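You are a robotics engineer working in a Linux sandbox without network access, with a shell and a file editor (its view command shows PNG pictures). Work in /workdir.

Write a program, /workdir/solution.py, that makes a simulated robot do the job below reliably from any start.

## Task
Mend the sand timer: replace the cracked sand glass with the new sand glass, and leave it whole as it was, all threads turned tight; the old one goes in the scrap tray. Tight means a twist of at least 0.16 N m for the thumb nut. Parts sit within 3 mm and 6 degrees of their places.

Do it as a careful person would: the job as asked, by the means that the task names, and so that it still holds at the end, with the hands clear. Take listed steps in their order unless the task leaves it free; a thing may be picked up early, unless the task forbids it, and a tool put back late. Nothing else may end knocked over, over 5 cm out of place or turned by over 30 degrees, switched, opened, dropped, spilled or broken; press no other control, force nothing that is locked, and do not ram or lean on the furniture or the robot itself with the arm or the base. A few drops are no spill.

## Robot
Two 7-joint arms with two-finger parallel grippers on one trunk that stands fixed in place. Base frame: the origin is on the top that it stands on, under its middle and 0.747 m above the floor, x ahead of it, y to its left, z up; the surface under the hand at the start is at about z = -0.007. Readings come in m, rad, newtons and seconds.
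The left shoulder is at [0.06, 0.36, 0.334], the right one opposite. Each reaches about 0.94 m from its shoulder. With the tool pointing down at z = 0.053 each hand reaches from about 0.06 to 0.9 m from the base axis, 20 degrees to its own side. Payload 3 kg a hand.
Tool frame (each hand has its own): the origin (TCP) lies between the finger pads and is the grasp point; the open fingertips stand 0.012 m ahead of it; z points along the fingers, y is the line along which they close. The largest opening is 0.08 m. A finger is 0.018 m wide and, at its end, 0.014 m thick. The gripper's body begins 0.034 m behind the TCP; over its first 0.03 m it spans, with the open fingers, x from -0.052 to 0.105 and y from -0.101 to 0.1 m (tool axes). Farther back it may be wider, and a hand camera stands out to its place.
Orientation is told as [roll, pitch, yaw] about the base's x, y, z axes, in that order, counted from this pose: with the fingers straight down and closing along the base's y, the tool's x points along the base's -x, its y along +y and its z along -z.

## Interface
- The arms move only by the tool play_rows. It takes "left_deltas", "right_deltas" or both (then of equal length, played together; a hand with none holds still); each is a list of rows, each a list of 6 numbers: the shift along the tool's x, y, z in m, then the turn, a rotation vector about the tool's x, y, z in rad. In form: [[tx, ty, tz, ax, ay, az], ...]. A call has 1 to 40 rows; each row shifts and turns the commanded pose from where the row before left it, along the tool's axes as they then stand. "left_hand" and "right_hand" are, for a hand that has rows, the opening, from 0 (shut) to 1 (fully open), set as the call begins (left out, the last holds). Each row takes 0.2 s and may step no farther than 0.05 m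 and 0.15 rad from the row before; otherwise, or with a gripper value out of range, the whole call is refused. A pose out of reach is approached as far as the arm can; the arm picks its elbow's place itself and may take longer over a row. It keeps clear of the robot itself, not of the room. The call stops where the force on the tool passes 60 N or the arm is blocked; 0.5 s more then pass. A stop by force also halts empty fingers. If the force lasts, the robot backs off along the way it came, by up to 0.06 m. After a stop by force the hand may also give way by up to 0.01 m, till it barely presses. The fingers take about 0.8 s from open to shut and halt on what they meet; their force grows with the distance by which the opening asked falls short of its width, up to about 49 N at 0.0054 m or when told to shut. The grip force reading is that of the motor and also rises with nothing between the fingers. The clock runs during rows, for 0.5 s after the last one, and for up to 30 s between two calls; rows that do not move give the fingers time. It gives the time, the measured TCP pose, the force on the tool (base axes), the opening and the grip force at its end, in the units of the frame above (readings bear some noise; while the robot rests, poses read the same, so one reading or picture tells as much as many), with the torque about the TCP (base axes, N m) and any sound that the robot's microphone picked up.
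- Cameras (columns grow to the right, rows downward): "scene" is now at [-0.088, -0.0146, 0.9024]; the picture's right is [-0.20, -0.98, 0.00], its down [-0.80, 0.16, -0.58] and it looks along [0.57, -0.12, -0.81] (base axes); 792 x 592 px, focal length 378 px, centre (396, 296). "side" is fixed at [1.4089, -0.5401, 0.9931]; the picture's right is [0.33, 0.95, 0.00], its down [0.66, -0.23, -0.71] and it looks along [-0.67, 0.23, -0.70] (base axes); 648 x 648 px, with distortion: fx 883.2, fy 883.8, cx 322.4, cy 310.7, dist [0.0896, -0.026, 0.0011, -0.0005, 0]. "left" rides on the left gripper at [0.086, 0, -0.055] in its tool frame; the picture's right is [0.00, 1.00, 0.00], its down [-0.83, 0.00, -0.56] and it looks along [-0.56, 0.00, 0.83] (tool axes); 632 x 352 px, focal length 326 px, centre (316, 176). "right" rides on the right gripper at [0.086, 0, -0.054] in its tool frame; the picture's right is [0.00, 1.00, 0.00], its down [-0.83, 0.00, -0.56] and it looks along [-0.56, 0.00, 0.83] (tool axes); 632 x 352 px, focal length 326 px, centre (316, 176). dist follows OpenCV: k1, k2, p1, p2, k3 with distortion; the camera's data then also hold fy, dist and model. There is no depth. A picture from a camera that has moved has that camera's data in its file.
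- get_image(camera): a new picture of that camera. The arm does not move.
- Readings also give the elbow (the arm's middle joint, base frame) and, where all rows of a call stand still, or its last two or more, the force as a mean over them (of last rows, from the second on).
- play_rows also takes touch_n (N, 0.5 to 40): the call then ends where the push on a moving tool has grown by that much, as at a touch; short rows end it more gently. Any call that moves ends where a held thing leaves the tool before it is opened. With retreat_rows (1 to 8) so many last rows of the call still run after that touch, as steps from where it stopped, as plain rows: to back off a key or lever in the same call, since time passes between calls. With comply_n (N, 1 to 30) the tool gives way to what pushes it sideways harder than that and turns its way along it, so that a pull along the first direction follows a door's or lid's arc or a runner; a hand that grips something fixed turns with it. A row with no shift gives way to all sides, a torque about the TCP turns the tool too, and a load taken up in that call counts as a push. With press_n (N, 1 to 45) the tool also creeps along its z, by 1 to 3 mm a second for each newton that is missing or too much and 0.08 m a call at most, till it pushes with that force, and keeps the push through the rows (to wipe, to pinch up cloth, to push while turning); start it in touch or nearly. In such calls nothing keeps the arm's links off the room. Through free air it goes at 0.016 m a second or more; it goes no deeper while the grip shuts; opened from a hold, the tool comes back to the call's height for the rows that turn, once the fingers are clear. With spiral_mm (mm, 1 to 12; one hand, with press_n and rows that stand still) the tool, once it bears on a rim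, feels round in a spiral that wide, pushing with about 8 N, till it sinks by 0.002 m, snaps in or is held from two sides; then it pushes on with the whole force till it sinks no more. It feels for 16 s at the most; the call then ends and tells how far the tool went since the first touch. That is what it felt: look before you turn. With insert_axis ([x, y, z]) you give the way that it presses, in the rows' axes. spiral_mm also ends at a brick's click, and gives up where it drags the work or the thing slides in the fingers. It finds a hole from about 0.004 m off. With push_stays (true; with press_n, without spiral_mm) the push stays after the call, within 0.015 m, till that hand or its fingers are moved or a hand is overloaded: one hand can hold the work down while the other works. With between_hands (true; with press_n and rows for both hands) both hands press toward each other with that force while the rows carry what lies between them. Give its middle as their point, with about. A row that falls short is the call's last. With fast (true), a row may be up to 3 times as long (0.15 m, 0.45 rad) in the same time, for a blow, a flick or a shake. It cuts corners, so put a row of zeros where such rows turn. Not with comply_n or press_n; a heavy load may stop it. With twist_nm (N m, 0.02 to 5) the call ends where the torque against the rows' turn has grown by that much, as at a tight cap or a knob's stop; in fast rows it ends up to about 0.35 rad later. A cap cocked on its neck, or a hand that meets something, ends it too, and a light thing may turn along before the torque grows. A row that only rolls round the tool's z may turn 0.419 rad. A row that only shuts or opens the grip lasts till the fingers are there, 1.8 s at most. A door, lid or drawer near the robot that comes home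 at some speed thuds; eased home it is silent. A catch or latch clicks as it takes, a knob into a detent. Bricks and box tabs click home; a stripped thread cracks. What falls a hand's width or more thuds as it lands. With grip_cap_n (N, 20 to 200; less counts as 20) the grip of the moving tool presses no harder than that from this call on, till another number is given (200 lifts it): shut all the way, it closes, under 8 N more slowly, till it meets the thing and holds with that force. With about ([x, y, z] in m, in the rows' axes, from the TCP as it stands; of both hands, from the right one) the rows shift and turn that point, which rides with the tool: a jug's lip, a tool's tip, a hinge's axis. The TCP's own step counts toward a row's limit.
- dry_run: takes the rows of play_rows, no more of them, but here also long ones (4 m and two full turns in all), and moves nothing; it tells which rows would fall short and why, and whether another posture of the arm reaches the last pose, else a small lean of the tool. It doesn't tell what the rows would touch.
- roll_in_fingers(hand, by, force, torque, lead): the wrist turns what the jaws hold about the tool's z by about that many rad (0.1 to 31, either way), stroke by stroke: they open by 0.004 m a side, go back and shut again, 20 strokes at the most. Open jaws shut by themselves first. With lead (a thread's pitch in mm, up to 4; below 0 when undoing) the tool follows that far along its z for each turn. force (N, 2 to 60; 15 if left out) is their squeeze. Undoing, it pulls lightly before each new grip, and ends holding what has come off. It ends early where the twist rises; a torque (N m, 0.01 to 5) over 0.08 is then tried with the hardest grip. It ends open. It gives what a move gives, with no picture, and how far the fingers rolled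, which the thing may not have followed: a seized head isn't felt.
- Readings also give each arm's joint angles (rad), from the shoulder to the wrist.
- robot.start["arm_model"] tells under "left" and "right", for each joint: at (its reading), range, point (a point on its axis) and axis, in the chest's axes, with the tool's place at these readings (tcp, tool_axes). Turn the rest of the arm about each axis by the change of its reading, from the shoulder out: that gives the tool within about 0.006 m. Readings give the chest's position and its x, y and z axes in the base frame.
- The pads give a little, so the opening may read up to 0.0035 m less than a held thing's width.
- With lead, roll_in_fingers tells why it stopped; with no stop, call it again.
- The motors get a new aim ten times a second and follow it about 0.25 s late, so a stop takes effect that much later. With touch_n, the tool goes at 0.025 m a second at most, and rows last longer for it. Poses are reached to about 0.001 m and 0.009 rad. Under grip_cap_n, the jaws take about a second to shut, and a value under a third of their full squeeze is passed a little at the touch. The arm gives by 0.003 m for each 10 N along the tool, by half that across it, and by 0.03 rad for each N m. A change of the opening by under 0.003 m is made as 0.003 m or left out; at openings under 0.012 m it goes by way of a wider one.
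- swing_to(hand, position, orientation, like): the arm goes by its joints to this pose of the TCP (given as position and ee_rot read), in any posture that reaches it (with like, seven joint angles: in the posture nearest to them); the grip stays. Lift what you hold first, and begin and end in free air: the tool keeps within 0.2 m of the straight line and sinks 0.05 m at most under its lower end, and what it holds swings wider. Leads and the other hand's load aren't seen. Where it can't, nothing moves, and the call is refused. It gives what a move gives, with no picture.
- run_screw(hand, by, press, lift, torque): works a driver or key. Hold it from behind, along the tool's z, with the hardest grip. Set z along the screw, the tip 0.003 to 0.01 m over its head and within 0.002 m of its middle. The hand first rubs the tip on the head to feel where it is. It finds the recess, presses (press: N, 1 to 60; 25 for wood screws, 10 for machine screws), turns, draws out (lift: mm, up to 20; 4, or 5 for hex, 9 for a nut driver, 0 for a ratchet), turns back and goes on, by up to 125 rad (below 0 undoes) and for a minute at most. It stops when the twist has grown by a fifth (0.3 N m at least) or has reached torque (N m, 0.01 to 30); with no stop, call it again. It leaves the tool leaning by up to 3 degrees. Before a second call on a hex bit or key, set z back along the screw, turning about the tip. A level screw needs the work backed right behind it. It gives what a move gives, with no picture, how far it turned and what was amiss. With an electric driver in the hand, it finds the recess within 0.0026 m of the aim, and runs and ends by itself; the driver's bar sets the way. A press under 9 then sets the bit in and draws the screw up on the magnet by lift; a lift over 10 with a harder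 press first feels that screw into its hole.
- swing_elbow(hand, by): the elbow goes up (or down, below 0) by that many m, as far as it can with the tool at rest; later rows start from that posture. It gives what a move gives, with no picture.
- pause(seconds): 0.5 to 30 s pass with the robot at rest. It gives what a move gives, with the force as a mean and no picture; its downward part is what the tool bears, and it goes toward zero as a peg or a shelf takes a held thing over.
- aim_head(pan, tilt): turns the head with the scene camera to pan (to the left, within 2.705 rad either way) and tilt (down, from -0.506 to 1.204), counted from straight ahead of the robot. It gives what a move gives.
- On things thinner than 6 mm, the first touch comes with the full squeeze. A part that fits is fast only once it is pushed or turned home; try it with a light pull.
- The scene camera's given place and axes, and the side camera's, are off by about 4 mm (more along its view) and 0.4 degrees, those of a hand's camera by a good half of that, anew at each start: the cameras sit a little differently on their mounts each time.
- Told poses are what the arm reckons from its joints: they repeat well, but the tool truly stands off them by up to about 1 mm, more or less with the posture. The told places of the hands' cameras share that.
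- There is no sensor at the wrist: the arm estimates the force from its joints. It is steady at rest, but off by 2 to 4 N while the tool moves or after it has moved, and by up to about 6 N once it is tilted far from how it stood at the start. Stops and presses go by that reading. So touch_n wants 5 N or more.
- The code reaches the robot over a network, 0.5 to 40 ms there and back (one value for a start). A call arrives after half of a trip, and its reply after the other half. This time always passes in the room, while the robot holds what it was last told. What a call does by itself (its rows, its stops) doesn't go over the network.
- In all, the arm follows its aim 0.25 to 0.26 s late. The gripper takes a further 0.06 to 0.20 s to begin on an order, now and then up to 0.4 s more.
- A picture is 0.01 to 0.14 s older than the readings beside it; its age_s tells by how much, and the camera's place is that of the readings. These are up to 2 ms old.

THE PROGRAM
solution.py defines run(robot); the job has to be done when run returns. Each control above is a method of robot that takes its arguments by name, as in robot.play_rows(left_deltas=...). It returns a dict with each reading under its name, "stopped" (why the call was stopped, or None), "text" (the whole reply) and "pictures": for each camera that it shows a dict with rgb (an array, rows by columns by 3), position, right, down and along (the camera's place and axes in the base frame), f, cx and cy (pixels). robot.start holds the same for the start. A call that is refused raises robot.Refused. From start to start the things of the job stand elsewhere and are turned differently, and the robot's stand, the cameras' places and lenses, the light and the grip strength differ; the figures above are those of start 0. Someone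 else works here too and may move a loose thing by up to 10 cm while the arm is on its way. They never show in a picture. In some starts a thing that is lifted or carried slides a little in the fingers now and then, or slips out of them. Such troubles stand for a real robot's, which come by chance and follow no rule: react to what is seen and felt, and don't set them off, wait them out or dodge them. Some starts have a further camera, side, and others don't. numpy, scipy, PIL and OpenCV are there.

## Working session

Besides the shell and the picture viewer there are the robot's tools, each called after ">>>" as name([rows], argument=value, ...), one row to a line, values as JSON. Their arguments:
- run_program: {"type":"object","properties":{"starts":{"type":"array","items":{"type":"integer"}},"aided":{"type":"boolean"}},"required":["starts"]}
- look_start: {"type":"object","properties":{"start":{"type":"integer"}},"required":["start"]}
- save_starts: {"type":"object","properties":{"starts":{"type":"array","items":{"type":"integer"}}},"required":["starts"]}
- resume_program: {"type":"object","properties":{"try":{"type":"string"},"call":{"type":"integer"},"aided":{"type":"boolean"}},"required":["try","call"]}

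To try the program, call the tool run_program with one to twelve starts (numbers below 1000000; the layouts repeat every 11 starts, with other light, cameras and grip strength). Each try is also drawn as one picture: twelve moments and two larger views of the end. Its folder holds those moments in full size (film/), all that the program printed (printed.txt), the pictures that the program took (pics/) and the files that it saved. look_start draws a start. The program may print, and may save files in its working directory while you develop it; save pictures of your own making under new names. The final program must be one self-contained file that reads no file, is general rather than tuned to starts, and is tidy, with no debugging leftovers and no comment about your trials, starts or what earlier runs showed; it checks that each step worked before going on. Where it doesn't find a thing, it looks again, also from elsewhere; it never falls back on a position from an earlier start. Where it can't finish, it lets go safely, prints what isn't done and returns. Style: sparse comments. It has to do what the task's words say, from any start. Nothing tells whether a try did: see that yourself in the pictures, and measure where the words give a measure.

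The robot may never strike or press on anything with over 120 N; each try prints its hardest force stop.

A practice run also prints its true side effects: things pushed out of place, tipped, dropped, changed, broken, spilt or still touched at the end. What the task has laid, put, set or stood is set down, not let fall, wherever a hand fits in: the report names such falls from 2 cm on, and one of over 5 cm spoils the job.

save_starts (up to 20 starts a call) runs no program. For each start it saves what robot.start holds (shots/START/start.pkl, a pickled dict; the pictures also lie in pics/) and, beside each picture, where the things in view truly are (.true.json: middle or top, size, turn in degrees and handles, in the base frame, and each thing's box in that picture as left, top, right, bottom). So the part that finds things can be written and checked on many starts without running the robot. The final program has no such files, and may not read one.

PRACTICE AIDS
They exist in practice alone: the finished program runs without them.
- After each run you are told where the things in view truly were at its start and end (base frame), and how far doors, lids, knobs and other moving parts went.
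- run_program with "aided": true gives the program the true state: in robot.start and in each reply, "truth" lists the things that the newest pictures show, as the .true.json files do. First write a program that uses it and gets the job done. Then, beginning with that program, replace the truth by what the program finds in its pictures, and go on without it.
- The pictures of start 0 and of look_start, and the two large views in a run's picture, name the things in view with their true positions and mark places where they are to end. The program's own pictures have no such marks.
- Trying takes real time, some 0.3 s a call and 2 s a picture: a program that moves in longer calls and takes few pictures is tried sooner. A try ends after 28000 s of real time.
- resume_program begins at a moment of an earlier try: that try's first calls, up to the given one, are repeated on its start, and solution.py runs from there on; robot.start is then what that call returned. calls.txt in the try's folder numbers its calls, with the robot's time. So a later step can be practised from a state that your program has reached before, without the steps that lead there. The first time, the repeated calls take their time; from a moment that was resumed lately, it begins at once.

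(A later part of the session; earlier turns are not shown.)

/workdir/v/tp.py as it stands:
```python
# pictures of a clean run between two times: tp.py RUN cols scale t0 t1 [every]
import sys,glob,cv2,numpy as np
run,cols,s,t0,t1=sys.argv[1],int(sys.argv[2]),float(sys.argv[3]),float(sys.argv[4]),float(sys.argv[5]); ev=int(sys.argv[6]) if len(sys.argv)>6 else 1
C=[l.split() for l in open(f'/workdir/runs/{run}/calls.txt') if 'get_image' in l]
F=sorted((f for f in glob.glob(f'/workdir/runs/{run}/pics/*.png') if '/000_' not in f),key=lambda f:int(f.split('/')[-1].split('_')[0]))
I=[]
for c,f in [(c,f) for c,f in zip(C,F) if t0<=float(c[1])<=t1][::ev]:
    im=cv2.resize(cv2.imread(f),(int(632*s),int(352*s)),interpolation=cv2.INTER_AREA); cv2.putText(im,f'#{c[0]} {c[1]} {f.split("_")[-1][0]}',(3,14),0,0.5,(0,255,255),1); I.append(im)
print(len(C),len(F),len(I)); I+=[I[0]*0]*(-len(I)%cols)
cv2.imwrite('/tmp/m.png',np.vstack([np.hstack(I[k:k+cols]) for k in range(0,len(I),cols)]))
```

View /workdir/runs/076_start140/film.png

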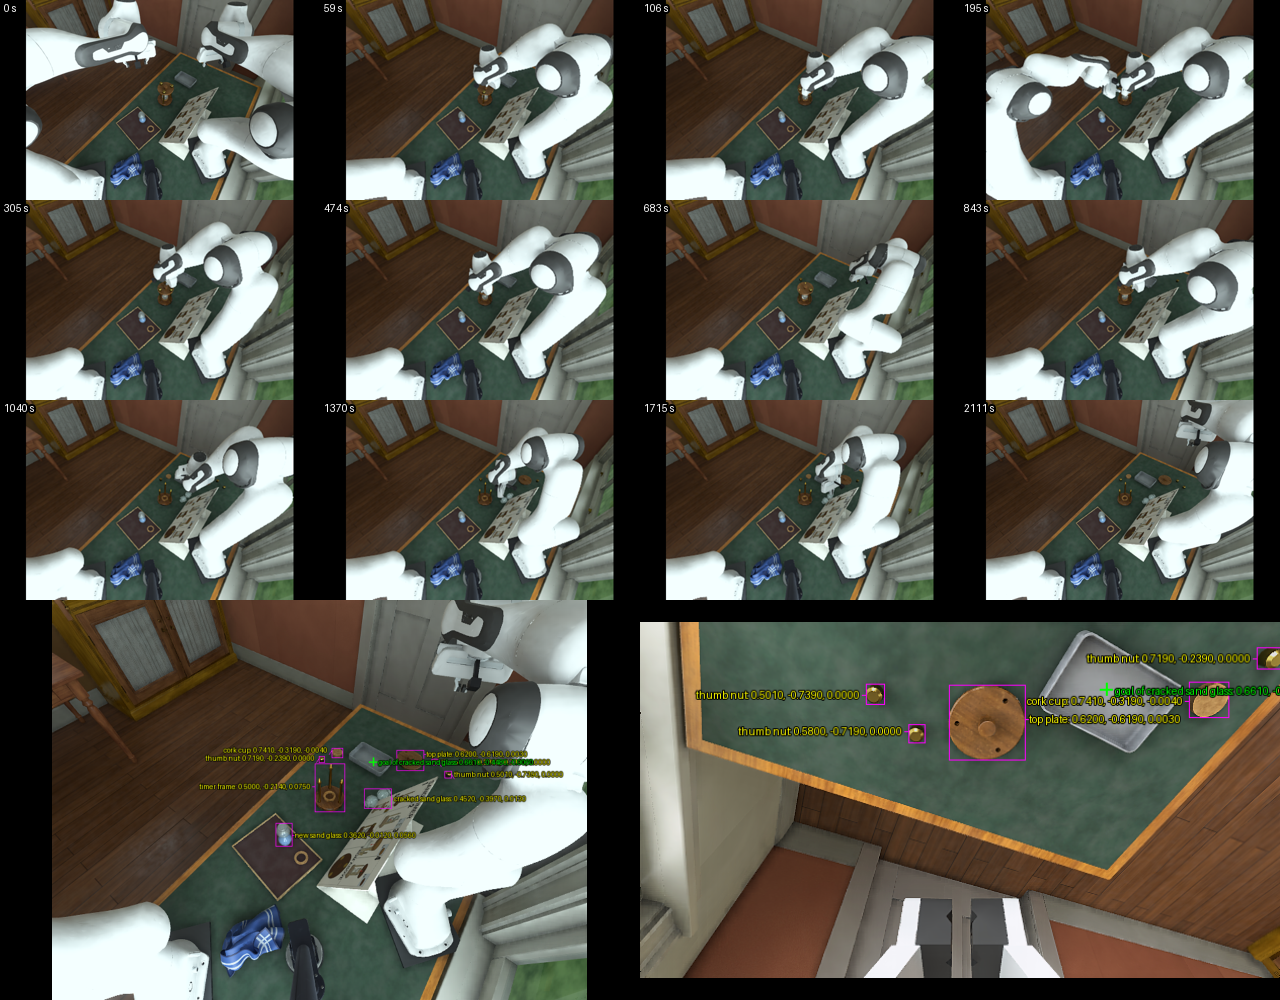

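```bash
cd /workdir && sed -n 1,99p src/h_fallen.py; echo ......; sed -n 174,332p src/h_fallen.py
```

```text
    # -------- parts that have fallen

    def look_round(self, p, height):
        """Pictures of a place from four sides."""
        self.use(p)
        arm, views = self.arm, []
        arm.jaws(Arm.SPAN)
        back = 0.27 * (self.bench.z + height - p[2])
        for twist in np.array([2.2, 0.8, -0.8, -2.2]) * math.copysign(1, arm.twist(arm.aim)):
            self.travel(self.raised(self.overlooking(arm.twisted(p, twist).apply(np.array([-back, 0, 0])), twist, height)))
            views.append(self.look())
        return views

    def others(self, part):
        """Points on everything else that is known to stand on the table."""
        things = [t for t in self.things if t is not part and self.where(t) is not None]
        return np.concatenate([self.where(t).apply(t.skin) for t in things])

    def hunt(self, part, views, places, guesses=()):
        """The score and likeliest pose of a loose part, whichever way up; places are (middle, radius) of level areas."""
        middle = UP * part.height / 2
        solids, taken = moved(DISC if part is self.plate else part.solids, -middle), cKDTree(self.others(part))
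        skin, compass = part.skin - middle, yaws(TURN, 0.2 if part.height > 0.1 else 0.53)

        def pulled(pose):
            for spread in (0.008, 0.004):
                pose = refine(views, solids, pose, [0.004, 0.004, spread, 0.2, 0.2, 0])[0]
            return pose

        def score(pose):
            scores = np.array([view.score(solids, pose) for view in views])
            if part in self.nuts or part is self.cup:
                zones = pose.p + ring(0.005), pose.apply(skin), pose.p + ring(part.radius + 0.008)
                core, whole, around = np.array([[view.yellowness(zone) for view in views] for zone in zones])
                scores += np.clip(core - around, 0, 0.3) - 0.1 - 2 * np.maximum(whole - core, 0) * (part is self.cup)
            shared = (taken.query(pose.apply(skin))[0] < 0.004).mean()
            return np.sort(scores) @ [0, 0.2, 0.4, 0.4] - 3 * max(shared - 0.5, 0) - self.mistaken(part, pose @ upright(-middle))

        def evidence(pose):
            return sum((view.hits(solids, pose) - 0.25).sum() for view in views)

        found = [pulled(pose @ upright(middle)) for pose in guesses]
        for level, radius in places:
            for tilt in part.rests:
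                lean = turn_y(math.radians(tilt))
                rest = level - UP * (skin @ lean[2]).min()
                turns, rises = ([R @ lean for R in compass], [0.003]) if tilt % 180 else ([lean], [0, 0.004, 0.008])
                poses = sweep(views, solids, rest, radius, turns, rises, views[0].camera.p[2] - rest[2], 0.4 if tilt else 0.18)[0]
                found += [pulled(pose) for _, pose in poses[:5]] or [Pose(rest, lean)]
        best = max(found, key=score)
        top = score(best)
        near = [pose for pose in found if np.linalg.norm(pose.p - best.p) < 0.02]
        if part in self.nuts:
            near += [pulled(Pose(best.p, R @ turn_y(math.pi / 2))) for R in compass]
        for _ in range(2):
            best = max(near, key=evidence)
            near += [pulled(best @ Pose(UP * k * part.height / 5 * (part.height < 0.1), turn_y(math.pi))) for k in (-1, 0, 1)]
        return top, max(near, key=evidence) @ upright(-middle)

    def locate(self, part, radius):
        """Search in and round the place where a part was last, then make sure of it from nearer by."""
        last = self.where(part).apply(UP * part.height / 2) * FLAT + UP * self.bench.z
        part.pose = upright(last)
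        self.fitted.pop(part, None)
        ledges = [(self.frame.pose.p + UP * z, 0.06) for z in part.ledges]
        around = (last + ring(0.2, count=6)).clip([0.28, -0.7, -1], [0.8, 0.7, 1])
        for centre, radius in [(last, radius)] + [(centre, 0.2) for centre in around]:
            score, pose = self.hunt(part, self.look_round(centre, 0.26), [(centre, radius)] + ledges * (radius > 0.1))
            if score > 0.8 * part.sure:
                skin = pose.apply(part.skin)
                level = np.r_[pose.apply(UP * part.height / 2)[:2], skin[:, 2].min()]
                views = self.look_round(level, skin[:, 2].max() + 0.11 - self.bench.z)
                score, pose = self.hunt(part, views, [(level - UP * 0.003, 0.015)], [pose])
                if score > 1.2 * part.sure:
                    return pose
        raise Stuck(f"the {part.name} is nowhere to be seen")

    def seated(self, part):
        """Whether a part is in its place after all; for a nut, any free stud will do."""
        arm, frame = self.arm, self.frame
        if part in self.nuts and part.pose.p[2] > frame.pose.p[2] + PLATE_Z:
            self.pinpoint(frame, lambda: arm.twisted(frame.pose.apply(UP * 0.23), arm.sign * 0.4))
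            other = min((nut for nut in self.nuts if nut not in self.fitted),
                        key=lambda nut: np.linalg.norm(frame.pose.apply(nut.seat) - part.pose.p))
            part.seat, other.seat = other.seat, part.seat
        off = frame.pose.local(part.pose.apply(np.outer([0, part.grip], UP))) - part.seat
        if np.abs(off[:, :2]).max() < 0.004 and -0.003 < off[0, 2] < 0.012 and part.pose.tilt < 0.4:
            self.fitted[part] = off[0, 2] if off[0, 2] > 0.002 else 0.0
        return part in self.fitted

    def handy(self, part):
        """Whether a part stands upright where it can be taken in the usual way."""
        if part.pose.tilt * max(part.radius, part.height / 2) > 0.003:
            return False
        p = part.pose.p
        part.pose = upright(np.r_[p[:2], self.bench.z] if p[2] < self.bench.z + 0.002 else p)
        self.use(p, self.frame.pose.p, part=part)
        self.arm.jaws(max(part.opening, 0.035) + 0.003)
......
    def reach_in(self, hand, opening):
        """Come to a pose along the hand's axis; returns the way back and whether the hand got there."""
        self.arm.jaws(opening)
        ready = self.approach(hand)
        self.travel(ready)
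        return ready.p - hand.p, self.arm.lower(hand, hand.R[:, 2]) < 0.004

    def draw_out(self, back):
        self.arm.shift(back, math.ceil(np.linalg.norm(back) / 0.006))

    def pick_up(self, part, arms):
        """Try to take a part however it lies; false if there is no way to."""
        hold = self.feasible(arms, lambda: self.holds(part, False)) or self.feasible(arms, lambda: self.holds(part, True))
        if not hold:
            return False
        arm, (back, there) = self.arm, self.reach_in(hold.hand, hold.opening)
        if there and abs(arm.shut() - hold.width + 0.001) < 0.005:
            arm.load, arm.held = part, hold.held
            if not arm.heft(unit(back)):
                arm.shift(hold.hand.p - arm.aim.p, 5)
                arm.load = None
        if not arm.load:
            arm.jaws(hold.opening)
            self.missed.append(hold.hand)
        self.draw_out(back)
        return True

    def strokes(self, part, stroke):
        """Poses with the shut fingertips just over the far side of a part's back, as (cost, pose)."""
        skin, penalty, widest = part.pose.apply(part.skin), self.awkwardness(part, True), max(g[1] for g in part.girths)
        backs = [UP * height for height, width, _ in part.girths if width == widest and part.height > 0.1] or [UP * part.height / 2]
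        turns = [side @ turn_y(lean) @ R for lean in np.arange(0.1, 0.95, 0.16) for side in yaws(TURN, 0.4) for R in yaws(TURN, 0.53)]
        found = []
        for back in part.pose.apply(np.array(backs)):
            top = np.r_[back[:2], skin[np.linalg.norm((skin - back) * FLAT, axis=1) < part.radius, 2].max()]
            hands = [Pose(top - stroke / 3 + R[:, 2] * Arm.TIP + UP * 0.005, R) for R in turns]
            found += [(penalty(hand, 0, 0) + penalty(upright(stroke) @ hand, 0, 0), upright(UP * 0.005) @ hand)
                      for hand in hands if abs(self.arm.twist(hand)) < Arm.TWIST]
        return found

    def roll_out(self, part, arms):
        """Stroke a part away from whatever hems it in; false if there is no way to."""
        bench, middle = self.bench, part.pose.apply(UP * part.height / 2)
        off = (middle - np.r_[self.others(part), bench.cells[(bench.heights > 0) | (bench.edge == 0)]]) * FLAT
        stroke = unit(np.exp(-np.linalg.norm(off, axis=1) / 0.02) @ unit(off)) * min(part.radius, 0.025)
        choice = self.feasible(arms, lambda: self.strokes(part, stroke))
        if not choice:
            return False
        arm, hand, penalty = self.arm, choice[1], self.awkwardness(part, True)
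        back, _ = self.reach_in(hand, 0.0)
        for _ in range(1 if middle[2] > bench.z + 0.1 else 4):
            end = Pose(np.r_[arm.aim.p[:2], hand.p[2]] + stroke, hand.R)
            if (bench.edge[bench.index(end.p)] < 0.03 or penalty(end, 0, 0) == math.inf
                    or arm.lower(Pose(hand.p - UP * 0.016, hand.R)) < 0.001):
                break
            arm.shift(stroke - UP * 0.001, 8, touch_n=15)
            arm.shift(UP * 0.008)
            arm.shift(-stroke / 2)
        self.draw_out(back)
        return True

    @staticmethod
    def tipping(part, side):
        """Hand poses, from a flat part's middle, along which one finger of the wide-open jaws gets under its rim
        and tips it on edge; and those along which it is let down again from a leaning stand."""
        pivot, finger = np.array([0, -side * part.radius, 0]), upright([0, -side * Arm.SPAN / 2, Arm.TIP])
        up = [Pose(pivot + (2 * part.radius - under) * np.array([0, side * math.cos(angle), math.sin(angle)]),
                   turn_x(-side * np.clip(2.1 - 1.77 * angle, 0, 0.7))) @ finger
              for angle, under in zip(np.radians([4.7, 5.2, 15, 27, 39, 51, 63, 68]),
                                      np.array([-7, 7, 12, 14, 15, 16, 18, 26]) / 1000)]
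        return up, [Pose(pivot, turn_x(-side * 0.35)) @ upright(-pivot) @ up[-1]] + up[4::-1]

    def turn_over(self, part, arms):
        """Tip the overturned plate on edge, grip its rim, and let it down on its other face; false if there is no way to."""
        foot = np.r_[part.pose.p[:2], max(part.pose.apply(part.skin)[:, 2].min() - 0.003, self.bench.z)]

        def options():
            penalty, rising = self.awkwardness(part, True), part.pose.R[:, 2] * FLAT
            ways = [([Pose(foot, R) @ hand for hand in self.tipping(part, side)[0]], side) for side in (1, -1) for R in yaws(TURN)]
            return [(sum(penalty(hand, Arm.SPAN, Arm.SPAN) for hand in up) - 300 * (up[0].p - foot) @ rising, up[0], up, side)
                    for up, side in ways
                    if abs(self.arm.twist(up[0])) < Arm.TWIST and (up[0].p - foot) @ rising > -0.003 and self.arm.reaches(up[-1])]

        choice = part is self.plate and part.pose.tilt > 2 and self.feasible(arms, options)
        if not choice:
            return False
        arm, (_, _, up, side) = self.arm, choice
        down = self.tipping(part, -side)[1]
        spot = self.free_place(part, self.obstacles(part), [down[0], down[-1]])
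        if not spot:
            return False
        self.missed.append(up[0])
        if self.reach_in(up[0], Arm.SPAN)[1]:
            for hand in up[1:]:
                arm.move(hand, 0.006)
            if 0.006 < arm.shut() < 0.014:
                arm.load, arm.held = part, Pose(UP * (part.radius - up[-1].p[2] + foot[2]), turn_x(-side * math.pi / 2))
                self.travel((spot @ down[0]).nudged([0, 0, 0.04, 0, 0, 0]))
                arm.lower(spot @ down[0])
                part.pose, arm.load = spot, None
                arm.jaws(Arm.SPAN)
                for hand in down[1:]:
                    arm.move(spot @ hand, 0.006)
        arm.jaws(Arm.SPAN)
        self.draw_out(arm.aim.R[:, 2] * 0.06)
        return True

    def lay_down(self, part):
        """Set a part down in a roomy place: upright if the hold on it allows, else lying ready for a hold that does."""
        arm, plans = self.arm, []
        for cost, stance, tilt in self.landings(part, arm.held):
            lying = 1 < abs(tilt) < 2
            plans.append((cost + 0.5, [stance], lying))
            if lying:
                across = Pose(np.array([-part.height / 4, 0, 0.025]), turn_y(-0.35))
                plans.append((cost, [stance, upright([0, 0, 0], math.pi * (tilt > 0)) @ across], lying))
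        for cost, stances, lying in sorted(plans, key=FIRST):
            spot = cost < 8 and self.free_place(part, self.obstacles(self.board if lying else None), stances, lying)
            if spot:
                break
        else:
            raise Stuck(f"there is no room for the {part.name}")
        try:
            self.release(spot @ stances[0])
        except Trouble:
            self.bench.avoid(spot.p)
            raise

    def release(self, hand):
        arm, part = self.arm, self.arm.load
        self.travel(Pose(hand.p + UP * 0.045, hand.R))
        if arm.lower(Pose(hand.p - UP * 0.004, hand.R)) > 0.012 + part.height / 2:
            raise Trouble(f"the {part.name} doesn't come down on the table")
        part.pose, arm.load = arm.pose @ arm.held, None
        arm.jaws(arm.read("opening") + 0.016)
        arm.shift(UP * 0.06, 6)

    def recover(self, part):
        """Find a part that has gone astray, and bring it to stand where it can be taken; the arms take turns at it."""
        misses = len(self.missed)
        for attempt in range(9):
            radius = 0.06 if self.arm.load else 0.2
            if self.arm.load:
                self.lay_down(part)
            part.pose = self.locate(part, radius)
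            if part is self.old and part.pose.R[:, 2] @ turn_z(self.arm.bearing(part.pose.p)) @ [-0.2, 0, 1] < 0:
                part.pose = part.pose @ Pose(UP * part.height, turn_y(math.pi))
            if (part is self.old and self.scrapped()) or self.seated(part) or self.handy(part):
                part.astray = False
                return
            self.use(part.pose.p)
            arms = sorted(self.arms, key=lambda arm: arm is self.arm, reverse=attempt % 4 < 2)
            ways = [self.turn_over, self.pick_up, self.roll_out]
            if len(self.missed) > misses and part.pose.p[2] < self.bench.z + 0.06 and part is not self.plate:
                ways.reverse()
            misses = len(self.missed)
            if not any(way(part, arms) for way in ways):
                raise Stuck(f"the {part.name} can't be reached as it lies")
        raise Stuck(f"the {part.name} can't be set upright")
```

```bash
cd /workdir && awk '{print $1,$2,$4}' runs/076_start140/calls.txt | awk '$2>930' | awk '{printf "%s:%s:%s ", $1,$2,substr($3,1,3)} END{print ""}' | fold -w 4000 | head -5; python v/tp.py 076_start140 5 0.5 930 1400
```

```text
605:931.9:pla 606:933.0:pla 607:934.3:pla 608:937.2:pla 609:938.4:pla 610:938.4:get 611:939.4:pla 612:940.5:pla 613:943.7:pla 614:944.7:pla 615:944.7:get 616:945.9:pla 617:949.3:pla 618:950.2:pla 619:950.3:get 620:951.6:pla 621:953.0:pla 622:953.9:pla 623:955.1:pla 624:958.0:pla 625:958.1:get 626:961.8:pla 627:962.9:swi 628:964.1:swi 629:965.3:swi 630:966.4:swi 631:967.4:pla 632:967.4:get 633:969.0:pla 634:971.7:pla 635:973.2:pla 636:975.6:pla 637:976.7:pla 638:978.2:pla 639:979.0:pla 640:979.9:pla 641:981.9:pla 642:983.2:pla 643:985.2:pla 644:986.4:swi 645:987.5:pla 646:987.5:get 647:990.1:pla 648:990.1:get 649:992.9:pla 650:993.0:get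 651:996.0:pla 652:996.0:get 653:1026.7:pla 654:1029.0:pla 655:1030.3:swi 656:1031.5:swi 657:1032.7:swi 658:1034.0:swi 659:1034.9:pla 660:1034.9:get 661:1035.9:pla 662:1037.1:swi 663:1038.3:swi 664:1039.5:swi 665:1040.8:swi 666:1043.7:pla 667:1043.7:get 668:1044.7:pla 669:1047.7:pla 670:1047.7:get 671:1050.3:pla 672:1051.2:pla 673:1051.2:get 674:1060.0:pla 675:1062.9:pla 676:1064.2:swi 677:1070.6:pla 678:1072.0:swi 679:1073.0:pla 680:1073.0:get 681:1081.3:pla 682:1082.6:pla 683:1082.7:get 684:1084.6:pla 685:1084.7:get 686:1086.6:pla 687:1086.7:get 688:1090.1:pla 689:1091.5:swi 690:1098.2:pla 691:1099.8:swi 692:1109.1:pla 693:1111.9:pla 694:1113.8:pla 695:1120.7:pla 696:1122.8:pla 697:1123.9:pla 698:1126.2:pla 699:1127.2:pla 700:1128.1:pla 701:1130.2:pla 702:1131.5:pla 703:1133.9:pla 704:1134.8:pla 705:1135.8:pla 706:1137.3:pla 707:1140.1:pla 708:1141.6:pla 709:1143.4:pla 710:1147.1:pla 711:1147.2:get 712:1150.1:pla 713:1151.1:pla 714:1151.1:get 715:1153.9:pla 716:1155.1:swi 717:1155.1:get 718:1157.7:pla 719:1157.7:get 720:1188.5:pla 721:1190.0:pla 722:1191.4:pla 723:1191.4:get 724:1192.4:pla 725:1194.9:pla 726:1195.9:pla 727:1195.9:get 728:1198.9:pla 729:1199.8:pla 730:1199.9:get 731:1202.8:pla 732:1203.8:pla 733:1203.8:get 734:1212.6:pla 735:1218.1:pla 736:1227.3:pla 737:1230.1:pla 738:1232.0:pla 739:1236.5:pla 740:1239.7:pla 741:1241.7:pla 742:1242.8:pla 743:1245.1:pla 744:1246.0:pla 745:1247.0:pla 746:1249.3:pla 747:1252.1:pla 748:1253.6:pla 749:1255.4:pla 750:1259.1:pla 751:1260.1:pla 752:1260.1:get 753:1261.1:pla 754:1264.0:pla 755:1264.0:get 756:1266.8:pla 757:1266.9:get 758:1269.4:pla 759:1270.4:pla 760:1270.4:get 761:1301.2:pla 762:1302.7:pla 763:1303.9:pla 764:1303.9:get 765:1304.9:pla 766:1307.5:pla 767:1308.4:pla 768:1308.4:get 769:1309.4:pla 770:1312.3:pla 771:1312.4:get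 772:1315.4:pla 773:1316.3:pla 774:1316.3:get 775:1324.8:pla 776:1330.4:pla 777:1344.5:pla 778:1345.5:pla 779:1348.7:pla 780:1350.4:pla 781:1355.2:pla 782:1357.1:pla 783:1358.1:pla 784:1360.4:pla 785:1361.4:pla 786:1362.3:pla 787:1364.7:pla 788:1367.0:pla 789:1368.0:pla 790:1368.9:pla 791:1370.5:pla 792:1372.6:pla 793:1374.1:pla 794:1375.9:pla 795:1379.5:pla 796:1379.5:get 797:1382.5:pla 798:1383.4:pla 799:1383.5:get 800:1384.4:pla 801:1387.2:pla 802:1387.2:get 803:1389.8:pla 804:1391.1:swi 805:1391.2:get 806:1421.9:pla 807:1423.5:pla 808:1424.6:pla 809:1424.7:get 810:1425.6:pla 811:1428.2:pla 812:1429.1:pla 813:1429.2:get 814:1430.1:pla 815:1433.1:pla 816:1434.0:pla 817:1434.0:get 818:1437.0:pla 819:1438.4:swi 820:1439.5:pla 821:1439.5:get 822:1448.3:pla 823:1453.8:pla 824:1468.2:pla 825:1470.8:pla 826:1472.9:pla 827:1477.6:pla 828:1479.2:pla 829:1480.3:pla 830:1482.6:pla 831:1483.5:pla 832:1484.5:pla 833:1486.6:pla 834:1487.8:pla 835:1490.1:pla 836:1491.1:pla 837:1492.0:pla 838:1494.3:pla 839:1496.5:pla 840:1498.0:pla 841:1499.8:pla 842:1503.2:pla 843:1504.1:pla 844:1504.1:get 845:1505.1:pla 846:1507.7:pla 847:1508.6:pla 848:1508.6:get 849:1509.6:pla 850:1512.4:pla 851:1513.3:pla 852:1513.3:get 853:1516.3:pla 854:1516.3:get 855:1547.1:pla 856:1548.7:pla 857:1550.0:pla 858:1550.0:get 859:1551.2:pla 860:1554.2:pla 861:1554.2:get 862:1557.2:pla 863:1558.1:pla 864:1558.2:get 865:1559.2:pla 866:1561.7:pla 867:1562.9:swi 868:1563.8:pla 869:1563.9:get 870:1572.7:pla 871:1575.7:pla 872:1585.7:pla 873:1588.2:pla 874:1590.4:pl
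a 875:1595.1:pla 876:1596.7:pla 877:1597.7:pla 878:1600.0:pla 879:1601.0:pla 880:1601.9:pla 881:1603.2:pla 882:1604.9:pla 883:1606.0:pla 884:1608.3:pla 885:1609.2:pla 886:1610.2:pla 887:1612.7:pla 888:1613.7:pla 889:1614.7:pla 890:1616.8:pla 891:1618.2:pla 892:1619.9:pla 893:1623.3:pla 894:1623.3:get 895:1625.9:pla 896:1625.9:get 897:1628.7:pla 898:1629.6:pla 899:1629.7:get 900:1630.6:pla 901:1633.6:pla 902:1634.9:swi 903:1634.9:get 904:1665.7:pla 905:1667.3:pla 906:1668.6:pla 907:1668.6:get 908:1669.8:pla 909:1672.8:pla 910:1674.2:swi 911:1674.2:get 912:1677.2:pla 913:1678.1:pla 914:1678.2:get 915:1679.1:pla 916:1681.7:pla 917:1682.6:pla 918:1682.7:get 919:1691.6:pla 920:1694.6:pla 921:1695.5:pla 922:1705.3:pla 923:1707.9:pla 924:1710.1:pla 925:1714.8:pla 926:1716.2:pla 927:1717.3:pla 928:1719.6:pla 929:1720.5:pla 930:1721.5:pla 931:1723.4:pla 932:1724.5:pla 933:1726.8:pla 934:1727.8:pla 935:1728.7:pla 936:1730.7:pla 937:1732.0:pla 938:1734.4:pla 939:1735.3:pla 940:1736.3:pla 941:1737.8:pla 942:1739.9:pla 943:1741.5:pla 944:1743.3:pla 945:1746.6:pla 946:1747.5:pla 947:1747.6:get 948:1750.2:pla 949:1751.1:pla 950:1751.1:get 951:1752.1:pla 952:1754.8:pla 953:1755.8:pla 954:1755.8:get 955:1758.8:pla 956:1760.0:swi 957:1760.0:get 958:1790.8:pla 959:1792.4:pla 960:1793.7:pla 961:1793.7:get 962:1794.9:pla 963:1797.9:pla 964:1799.3:swi 965:1799.3:get 966:1802.3:pla 967:1803.2:pla 968:1803.3:get 969:1804.3:pla 970:1806.8:pla 971:1807.7:pla 972:1807.8:get 973:1815.6:pla 974:1818.5:pla 975:1831.9:pla 976:1834.5:pla 977:1836.6:pla 978:1841.4:pla 979:1842.8:pla 980:1843.9:pla 981:1846.2:pla 982:1847.2:pla 983:1848.1:pla 984:1850.0:pla 985:1851.1:pla 986:1853.5:pla 987:1854.4:pla 988:1855.3:pla 989:1857.9:pla 990:1860.0:pla 991:1861.4:pla 992:1863.1:pla 993:1866.5:pla 994:1867.4:pla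 995:1867.5:get 996:1868.4:pla 997:1871.0:pla 998:1871.0:get 999:1873.8:pla 1000:1874.7:pla 1001:1874.8:get 1002:1877.7:pla 1003:1879.0:swi 1004:1879.0:get 1005:1909.7:pla 1006:1911.3:pla 1007:1912.7:pla 1008:1912.7:get 1009:1913.9:pla 1010:1916.8:pla 1011:1918.2:swi 1012:1918.2:get 1013:1921.2:pla 1014:1922.2:pla 1015:1922.2:get 1016:1923.2:pla 1017:1925.7:pla 1018:1926.7:pla 1019:1926.7:get 1020:1934.6:pla 1021:1937.5:pla 1022:1950.4:pla 1023:1951.4:pla 1024:1953.9:pla 1025:1956.0:pla 1026:1961.0:pla 1027:1962.6:pla 1028:1963.7:pla 1029:1966.0:pla 1030:1967.0:pla 1031:1967.9:pla 1032:1970.0:pla 1033:1971.1:pla 1034:1972.4:pla 1035:1973.5:pla 1036:1975.9:pla 1037:1976.8:pla 1038:1977.8:pla 1039:1979.9:pla 1040:1982.0:pla 1041:1983.4:pla 1042:1985.2:pla 1043:1988.5:pla 1044:1988.5:get 1045:1991.1:pla 1046:1991.1:get 1047:1993.9:pla 1048:1994.8:pla 1049:1994.9:get 1050:1997.9:pla 1051:1999.1:swi 1052:1999.1:get 1053:2029.9:pla 1054:2031.5:pla 1055:2032.8:pla 1056:2032.8:get 1057:2034.0:pla 1058:2037.0:pla 1059:2038.4:swi 1060:2038.4:get 1061:2041.4:pla 1062:2042.3:pla 1063:2042.4:get 1064:2043.4:pla 1065:2045.9:pla 1066:2046.9:pla 1067:2046.9:get 1068:2056.8:pla 1069:2059.8:pla 1070:2060.7:pla 1071:2070.8:pla 1072:2071.8:pla 1073:2074.3:pla 1074:2076.5:pla 1075:2081.4:pla 1076:2082.9:pla 1077:2084.0:pla 1078:2086.3:pla 1079:2087.2:pla 1080:2088.2:pla 1081:2090.0:pla 1082:2091.2:pla 1083:2092.2:pla 1084:2094.6:pla 1085:2095.5:pla 1086:2096.5:pla 1087:2098.8:pla 1088:2101.0:pla 1089:2101.7:pla 1090:2103.2:pla 1091:2105.1:pla 1092:2107.4:pla 1093:2108.4:pla 1094:2111.0:pla 
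192 192 37
```

View /tmp/m.png

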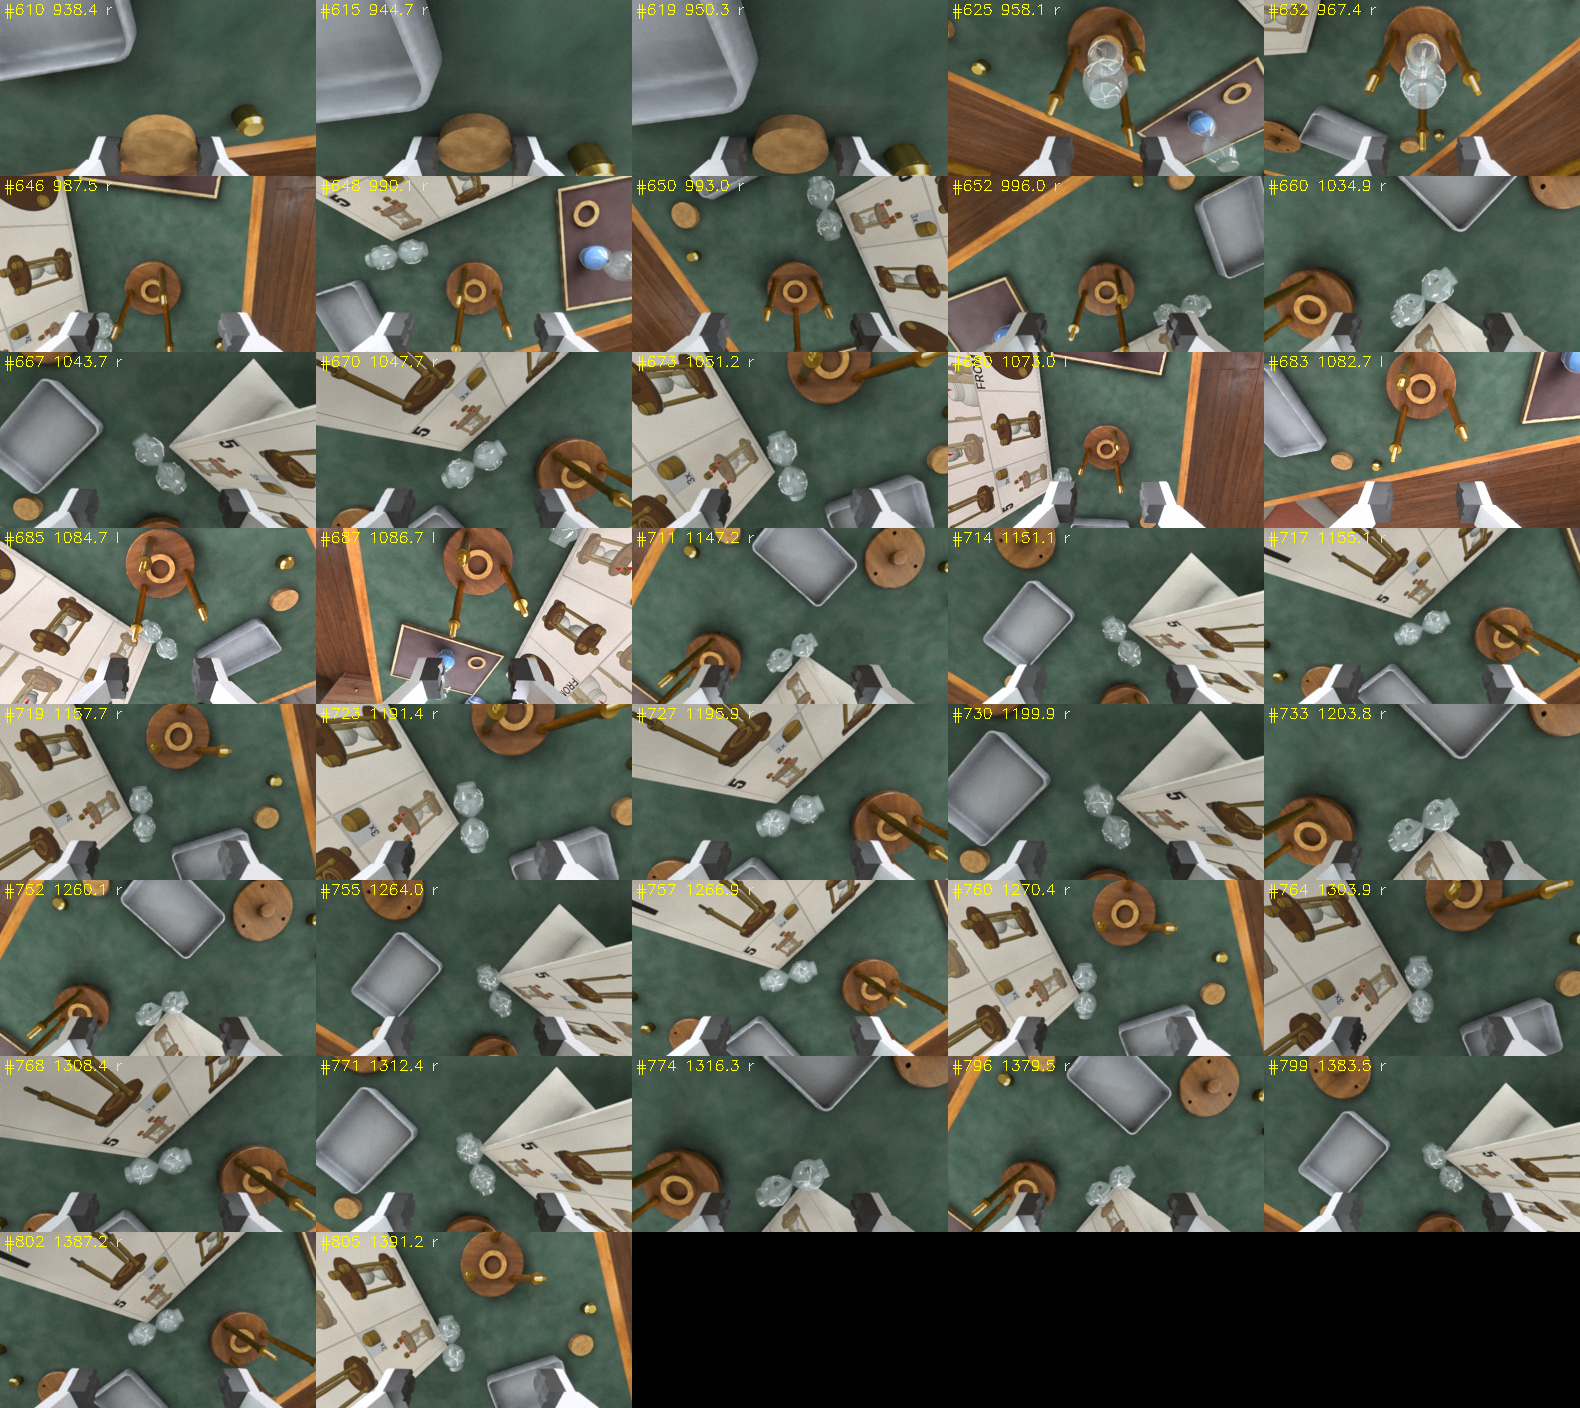

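>>> save_starts(starts=[140])

```text
shots/140: start.pkl, pics/000_scene.true.json, pics/000_right.true.json, pics/000_left.true.json, pics/000_side.true.json
```

```bash
cd /workdir && cut -c1-400 dev/t_mc.py; ls dev; ls runs/076_start140/pics | head -30; sed -n 1,140p src/f_job.py
```

```text
exec(open('/workdir/dev/surv.py').read())
import time,os
def files():
    F={}
    for f in sorted(glob.glob('/workdir/runs/0[24]*/pics/00[3-6]_scene.png')): F[int(f.split('_start')[1].split('/')[0])]=f
    return F
def cache(n):
    f=files()[n]; job=surveyed(n,f); return f,[tuple(t.pose) for t in (job.frame,job.tray,job.new,job.board)]
def scene(n):
    f,P=pickle.load(open('/workdir/dev/surv2.pkl','rb'))[n]; job=Job(Fake(n%11))
    for t,p in zip((job.frame,job.tray,job.new,job.board),P): t.pose=Pose(*p)
    job.bench=Bench(lv(f),job.frame.pose.p); job.bench.map_out([job.frame,job.tray],job.new,job.board)
    job.retire=lambda a:None; job.calibrate=lambda:None
    for a in job.arms: a.jaws=lambda o,a=a: job.readings.update({a.side+'_opening':o})
    job.use(job.frame.pose.p,job.tray.pose.p); return job
def parkall(job,parts):
    for p in parts:
        job.fitted.pop(p); job.put=lambda part,place,h: setattr(part,'pose',upright(place)); job.park(p)
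def best(job,part,k):
    job.use(part.pose.p)
    try: return job.best_hold(part,sorted(job.arms,key=lambda a:a is job.arm,reverse=k%4<2))
    except Stuck: return None
def story(job,part):
    s=''
    for k in range(9):
        if part.pose.tilt<0.05 and job.handy(part): return s+'.'
        o=best(job,part,k)
        if not o:
            got=[]; st=job.stroking
            def spy(p,away,op): st(p,away,op); got.append(away); raise KeyError
            job.stroking=spy
            try: job.roll_out(part)
            except KeyError: part.pose=Pose(part.pose.p+got[0]*part.radius*1.2,part.pose.R); s+='~'; continue
            except Stuck: return s+'X'
            finally: del job.stroking
        arm=job.arm; arm.load,arm.held=part,o.held; got=[]
        def stop(h): got.append(h); raise KeyError
        job.travel=stop
        try: job.lay_down(part)
        except KeyError: pass
        except Stuck: arm.load=None; return s+'R'
        arm.load=None; P=got[0]@o.held; a=P.R[:,2]; t=round(P.tilt/(math.pi/2))*math.pi/2
        R=turn_z(math.atan2(a[1],a[0]))@turn_y(t); m=P.apply(UP*part.height/2)-R[:,2]*part.height/2
        part.pose=Pose(np.r_[m[:2],job.bench.z-(part.skin@R[2]).min()],R); s+=arm.side[0]
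    return s+'L'
def one(n):
    rng=np.random.default_rng(n+SEED); job=scene(n); out=[]; main=job.arm; t0=time.time(); job.put=lambda part,place,h: setattr(part,'pose',upright(place))
    for part,before,tilts in ((job.nuts[0],[],(0,0,90,90,180)),(job.cup,job.nuts[1:]+[job.plate],(0,0,180)),(job.old,[],(90,90,90,68)),(job.new,[],(90,90,90,68))):
        job.arm=main; parkall(job,before); job.fitted.pop(part,0); r=[]
        if part in (job.old,job.new): to=(job.tray if part is job.old else job.new).pose.p
        else: job.park(part); to=part.pose.p
        for tilt in tilts:
            job.frame.pose=upright(job.frame.pose.p,rng.uniform(0,6.28))
            while True:
                R=turn_z(rng.uniform(0,6.28))@turn_y(math.radians(tilt)); p=job.frame.pose.p+np.r_[rng.uniform(-.2,.2,2),-(part.skin@R[2]).min()]
                sk=Pose(p,R).apply(part.skin); g=np.linalg.norm((sk-job.frame.pose.p)[:,:2],axis=1).min()-0.058
                if 0<g<0.025 and unit((sk.mean(0)-job.frame.pose.p)*FLAT)@unit((to-job.frame.pose.p)*FLAT)>0.6 and cKDTree(job.others(part)).query(sk)[0].min()>0.001 and job.bench.heights[job.bench.index(sk)].max()<0.03: break
            part.pose=Pose(p,R); job.arm=main; r.append('%d/%d%s'%(tilt,g*1000,story(job,part)))
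        out.append(' '.join(r)); job.fitted[part]=0; part.pose=None; job.arm=main
        if part is job.old: job.fitted.pop(part); part.pose=job.tray.pose
        elif part is not job.new: parkall(job,[part])
    return '%d: %s (%ds)'%(n,' | '.join(out),time.time()-t0)
SEED=0
if __name__=='__main__':
    from multiprocessing import Pool
    with Pool(2) as P:
        if not os.path.exists('/workdir/dev/surv2.pkl'): pickle.dump(P.map(cache,range(11)),open('/workdir/dev/surv2.pkl','wb'))
        for l in P.imap(one,range(11)): print(l,flush=True)
cal1.py
cal2.py
cal3.py
cal4.py
cases.py
cl.py
ds.py
e1.py
e10.py
e2.py
e3.py
e4.py
e5.py
e6.py
e7.py
e8.py
e9.py
ed.py
g_nuts_single.py
hv.py
ik.py
inject.py
lib0.py
lib1.py
m_clh.py
m_cling.py
m_cling2.py
m_cling3.py
m_data.py
m_full.py
m_glass.py
m_knob.py
m_prof.py
m_resume.py
m_tight1.py
m_truthfall.py
mkresume.py
mounts.pkl
ov.py
peek.py
rv.py
solution_056.py
solution_v13.py
solution_v14.py
solution_v7.py
src_v1
src_v10
src_v11
src_v12
src_v13
src_v14
src_v2
src_v3
src_v4
src_v5
src_v6
src_v7
src_v8
src_v9
surv.pkl
surv.py
surv2.pkl
surv3.pkl
surv3.py
t_block.py
t_board.py
t_follow.py
t_hold.py
t_hunt.py
t_hunt2.py
t_lay.py
t_map.py
t_mc.py
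t_park.py
t_pin.py
t_plan.py
t_ring.py
t_roll.py
t_room.py
t_shift.py
t_show.py
t_surv.py
t_tall.py
t_tall2.py
t_tall3.py
t_tray.py
tail.py
vis.py
x_head.py
x_wander.py
000_left.json
000_left.png
000_right.json
000_right.png
000_scene.json
000_scene.png
000_side.json
000_side.png
004_scene.json
004_scene.png
013_right.json
013_right.png
022_right.json
022_right.png
024_right.json
024_right.png
027_right.json
027_right.png
040_right.json
040_right.png
044_right.json
044_right.png
054_right.json
054_right.png
060_right.json
060_right.png
063_right.json
063_right.png
095_right.json
095_right.png


# ---------------------------------------------------------------- the job

PITCH, THREAD, STROKE, TIGHT = 0.001, 0.0061, 2 * Arm.TWIST, 0.16
ANY_HEADING, ANY_TWIST, SIDES = np.arange(36) * TURN / 36, np.linspace(-2.2, 2.2, 23), np.arange(3) * TURN / 3
LEANING, MARGINS = turn_y(-0.95), (0.028, 0.018, 0.01)
Hold = namedtuple("Hold", "cost hand width opening held")


class Job:
    def __init__(self, robot):
        self.robot, self.readings = robot, dict(robot.start)
        self.arms = [Arm(robot, self.readings, side) for side in ("left", "right")]
        self.frame = Thing("timer", FRAME, 0.058, 0.183, 0.36, TURN / 3, PLATE_Z + 0.0247, 0.0258, 0.003)
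        self.tray = Thing("scrap tray", TRAY, 0.1, 0.03, 0.5, math.pi)
        self.board = Thing("spares board", BOARD, 0.16, 0.014, 0.4, math.pi)
        self.nuts = [Thing(f"{which} thumb nut", NUT, 0.012, NUT_H, 0.45, 0, 0.0165, 0.023, 0.003)
                     for which in ("first", "second", "third")]
        self.plate = Thing("top plate", PLATE, 0.058, PLATE_H, 0.45, TURN / 3, 0.0237, 0.0258, 0.008)
        self.cup = Thing("cup", CUP, 0.025, CUP_H, 0.45, 0, 0.014, 0.0484, 0.0043)
        self.old = Thing("cracked glass", GLASS, 0.024, GLASS_H, 0.28, 0, 0.118, 0.03, 0.007)
        self.new = Thing("new glass", GLASS + SAND, 0.024, GLASS_H, 0.35, 0, 0.118, 0.03, 0.007)
        for nut, post in zip(self.nuts, POSTS):
            nut.belongs(post + UP * NUT_Z, (0, 90, 180), [NUT_Z])
            nut.girths += [(0.005, nut.width, 180), (0.015, nut.width, 180)]
        self.plate.belongs(UP * PLATE_Z, (0, 17, 160, 180), [PLATE_Z, STUD_Z])
        self.cup.belongs(UP * CUP_Z, (0, 25, 90), [CUP_Z, SEAT_Z])
        self.cup.girths += [(0.003, self.cup.width, 180)]
        for glass in (self.old, self.new):
            glass.belongs(UP * SEAT_Z, (0, 15, 70, 90), [SEAT_Z])
            glass.girths += [(0.087, 0.046, 180), (0.029, 0.046, 180)]
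        self.things = [self.frame, self.tray, self.board, self.plate, self.cup, self.old, self.new] + self.nuts
        self.fitted = {part: 0.0 for part in [self.old, self.cup, self.plate] + self.nuts}
        self.twists, self.missed = {}, []
        self.bench = self.arm = self.home = None

    # -------- what stands where

    def where(self, thing):
        if thing in self.fitted:
            return self.frame.pose @ upright(thing.seat + UP * self.fitted[thing])
        return thing.pose

    def model(self, thing, rough=False):
        """The solids by which a thing is known. The timer's loose-fitting parts only serve for a rough search,
        and the little that shows of a stud above the plate counts threefold."""
        if thing is not self.frame:
            return thing.solids
        solids = FRAME + STUDS * 2 * (self.plate in self.fitted)
        for part, rise in self.fitted.items():
            if part in self.nuts:
                solids += moved(NUT, part.seat + UP * rise)
            elif part is self.plate and rough:
                solids += moved(DISC, part.seat)
            elif part in (self.plate, self.cup):
                solids += blind(moved(part.solids, part.seat))
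        return solids

    def mistaken(self, thing, pose):
        """Whether another thing that looks the same is known to be at a pose."""
        middle = UP * thing.height / 2
        return any(np.linalg.norm(pose.apply(middle) - self.where(twin).apply(middle)) < thing.radius
                   for twin in self.things if twin is not thing and twin.height == thing.height)

    def obstacles(self, but=None):
        left_out = [but, *self.fitted] + [arm.load for arm in self.arms]
        return [t.pose.apply(t.hull) for t in self.things if t.pose is not None and t not in left_out]

    def clearance(self, pose, but=None, arm=None, pad=0.015):
        return self.bench.clearance((arm or self.arm).underside(pose), self.obstacles(but), pad)

    def raised(self, pose, arm=None, gap=0.01):
        """A pose lifted clear of whatever stands under the arm."""
        rise = np.clip(gap - self.clearance(pose, arm=arm), 0, max(self.bench.z + 0.45 - pose.p[2], 0))
        return Pose(pose.p + UP * rise, pose.R)

    def head_view(self, pan=None):
        if pan is not None:
            self.readings.update(self.robot.aim_head(pan=pan, tilt=0.95))
        return View(self.robot.get_image(camera="scene")["pictures"]["scene"])

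    def survey(self):
        for arm in self.arms:
            self.retire(arm)
        whole = self.model(self.frame, True)
        middle = np.array([0.5, 0.0, 0.0])
        for pan in (None, 0.0, -0.5, 0.5):
            view = self.head_view(pan)
            score, pose = search(view, whole, middle, 0.6, yaws(TURN / 3, 0.5), keep=6)[0]
            if score > self.frame.sure:
                self.frame.pose, self.bench = pose, Bench(view, pose.p)
                self.tray.pose, self.new.pose = (self.spot_from_afar(view, thing) for thing in (self.tray, self.new))
                if self.tray.pose and self.new.pose:
                    score, pose = search(view, BOARD, self.new.pose.p, 0.12, yaws(math.pi, 0.06))[0]
                    self.board.pose = pose if score > self.board.sure else None
                    self.bench.map_out([self.frame, self.tray], self.new, self.board)
                    return
        raise Trouble("the timer, the tray and the new glass aren't all to be seen")

    def spot_from_afar(self, view, thing):
        found = search(view, self.model(thing, True), np.array([0.5, 0, self.bench.z]), 0.6, thing.turns, keep=10)
        found = [(score, pose) for score, pose in found if score > 0.9 * thing.sure]
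        if thing is self.tray:
            rim = TRAY[0].profile
            found = [(score + 0.5 * self.bench.shows(self.bench.top, pose.apply(rim * [1.4, 1.3, 0.5])).mean()
                      - 0.5 * self.bench.shows(self.bench.top, pose.apply(rim * [0.6, 0.6, 0.5])).mean(), pose)
                     for score, pose in found]
        if thing is not self.frame:
            found = [(score, pose) for score, pose in found if np.linalg.norm(pose.p - self.frame.pose.p) > 0.05]
        return max(found, key=FIRST)[1] if found else None

    def look(self):
        view = self.arm.look()
        if self.arm.load:
            for s in self.arm.load.solids:
                view.cover((view.hand @ self.arm.held).apply(
                    s.at + np.concatenate([ring(r + 0.002, z) for r, z in s.profile])))
        return view

    def recognise(self, view, thing, radius):
        """Move a thing to where a picture shows it, if that is within radius of its last place."""
        pose, solids, near, plate_score = thing.pose, self.model(thing), 0.008, 1.0
        if radius > 0.02:
            rough, rises = self.model(thing, True), (-0.008, 0.0, 0.008) if radius > 0.1 else (0.0,)
            found = search(view, rough, pose.p, radius, [pose.R @ R for R in thing.turns], rises, 6)
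            pose = max(((score + 0.1 * math.log(len(view.hits(rough, pose)) + 1) - self.mistaken(thing, pose), pose)
                        for score, pose in found), key=FIRST)[1]
        if thing is self.frame and self.plate in self.fitted:
            plate_score, plate = search(view, moved(DISC, self.plate.seat) + blind(solids), pose.p, near)[0]
            pose, near = Pose(plate.p, pose.R), 0.002
        score, pose = search(view, solids, pose.p, near, [pose.R @ R for R in yaws(thing.period, 0.03)], keep=3)[0]
        if min(score, plate_score) < thing.sure or self.mistaken(thing, pose):
            return False
        yaw = thing.pose.yaw + wrap(pose.yaw - thing.pose.yaw, thing.period or TURN)
        pose = upright(np.r_[pose.p[:2], thing.pose.p[2]], yaw)
        thing.pose = refine([view], solids, pose, [0.003, 0.003, 0, 0, 0, 0.05 * bool(thing.period)])[0]
        return True

    def overlooking(self, p, twist, height=0.34):
```

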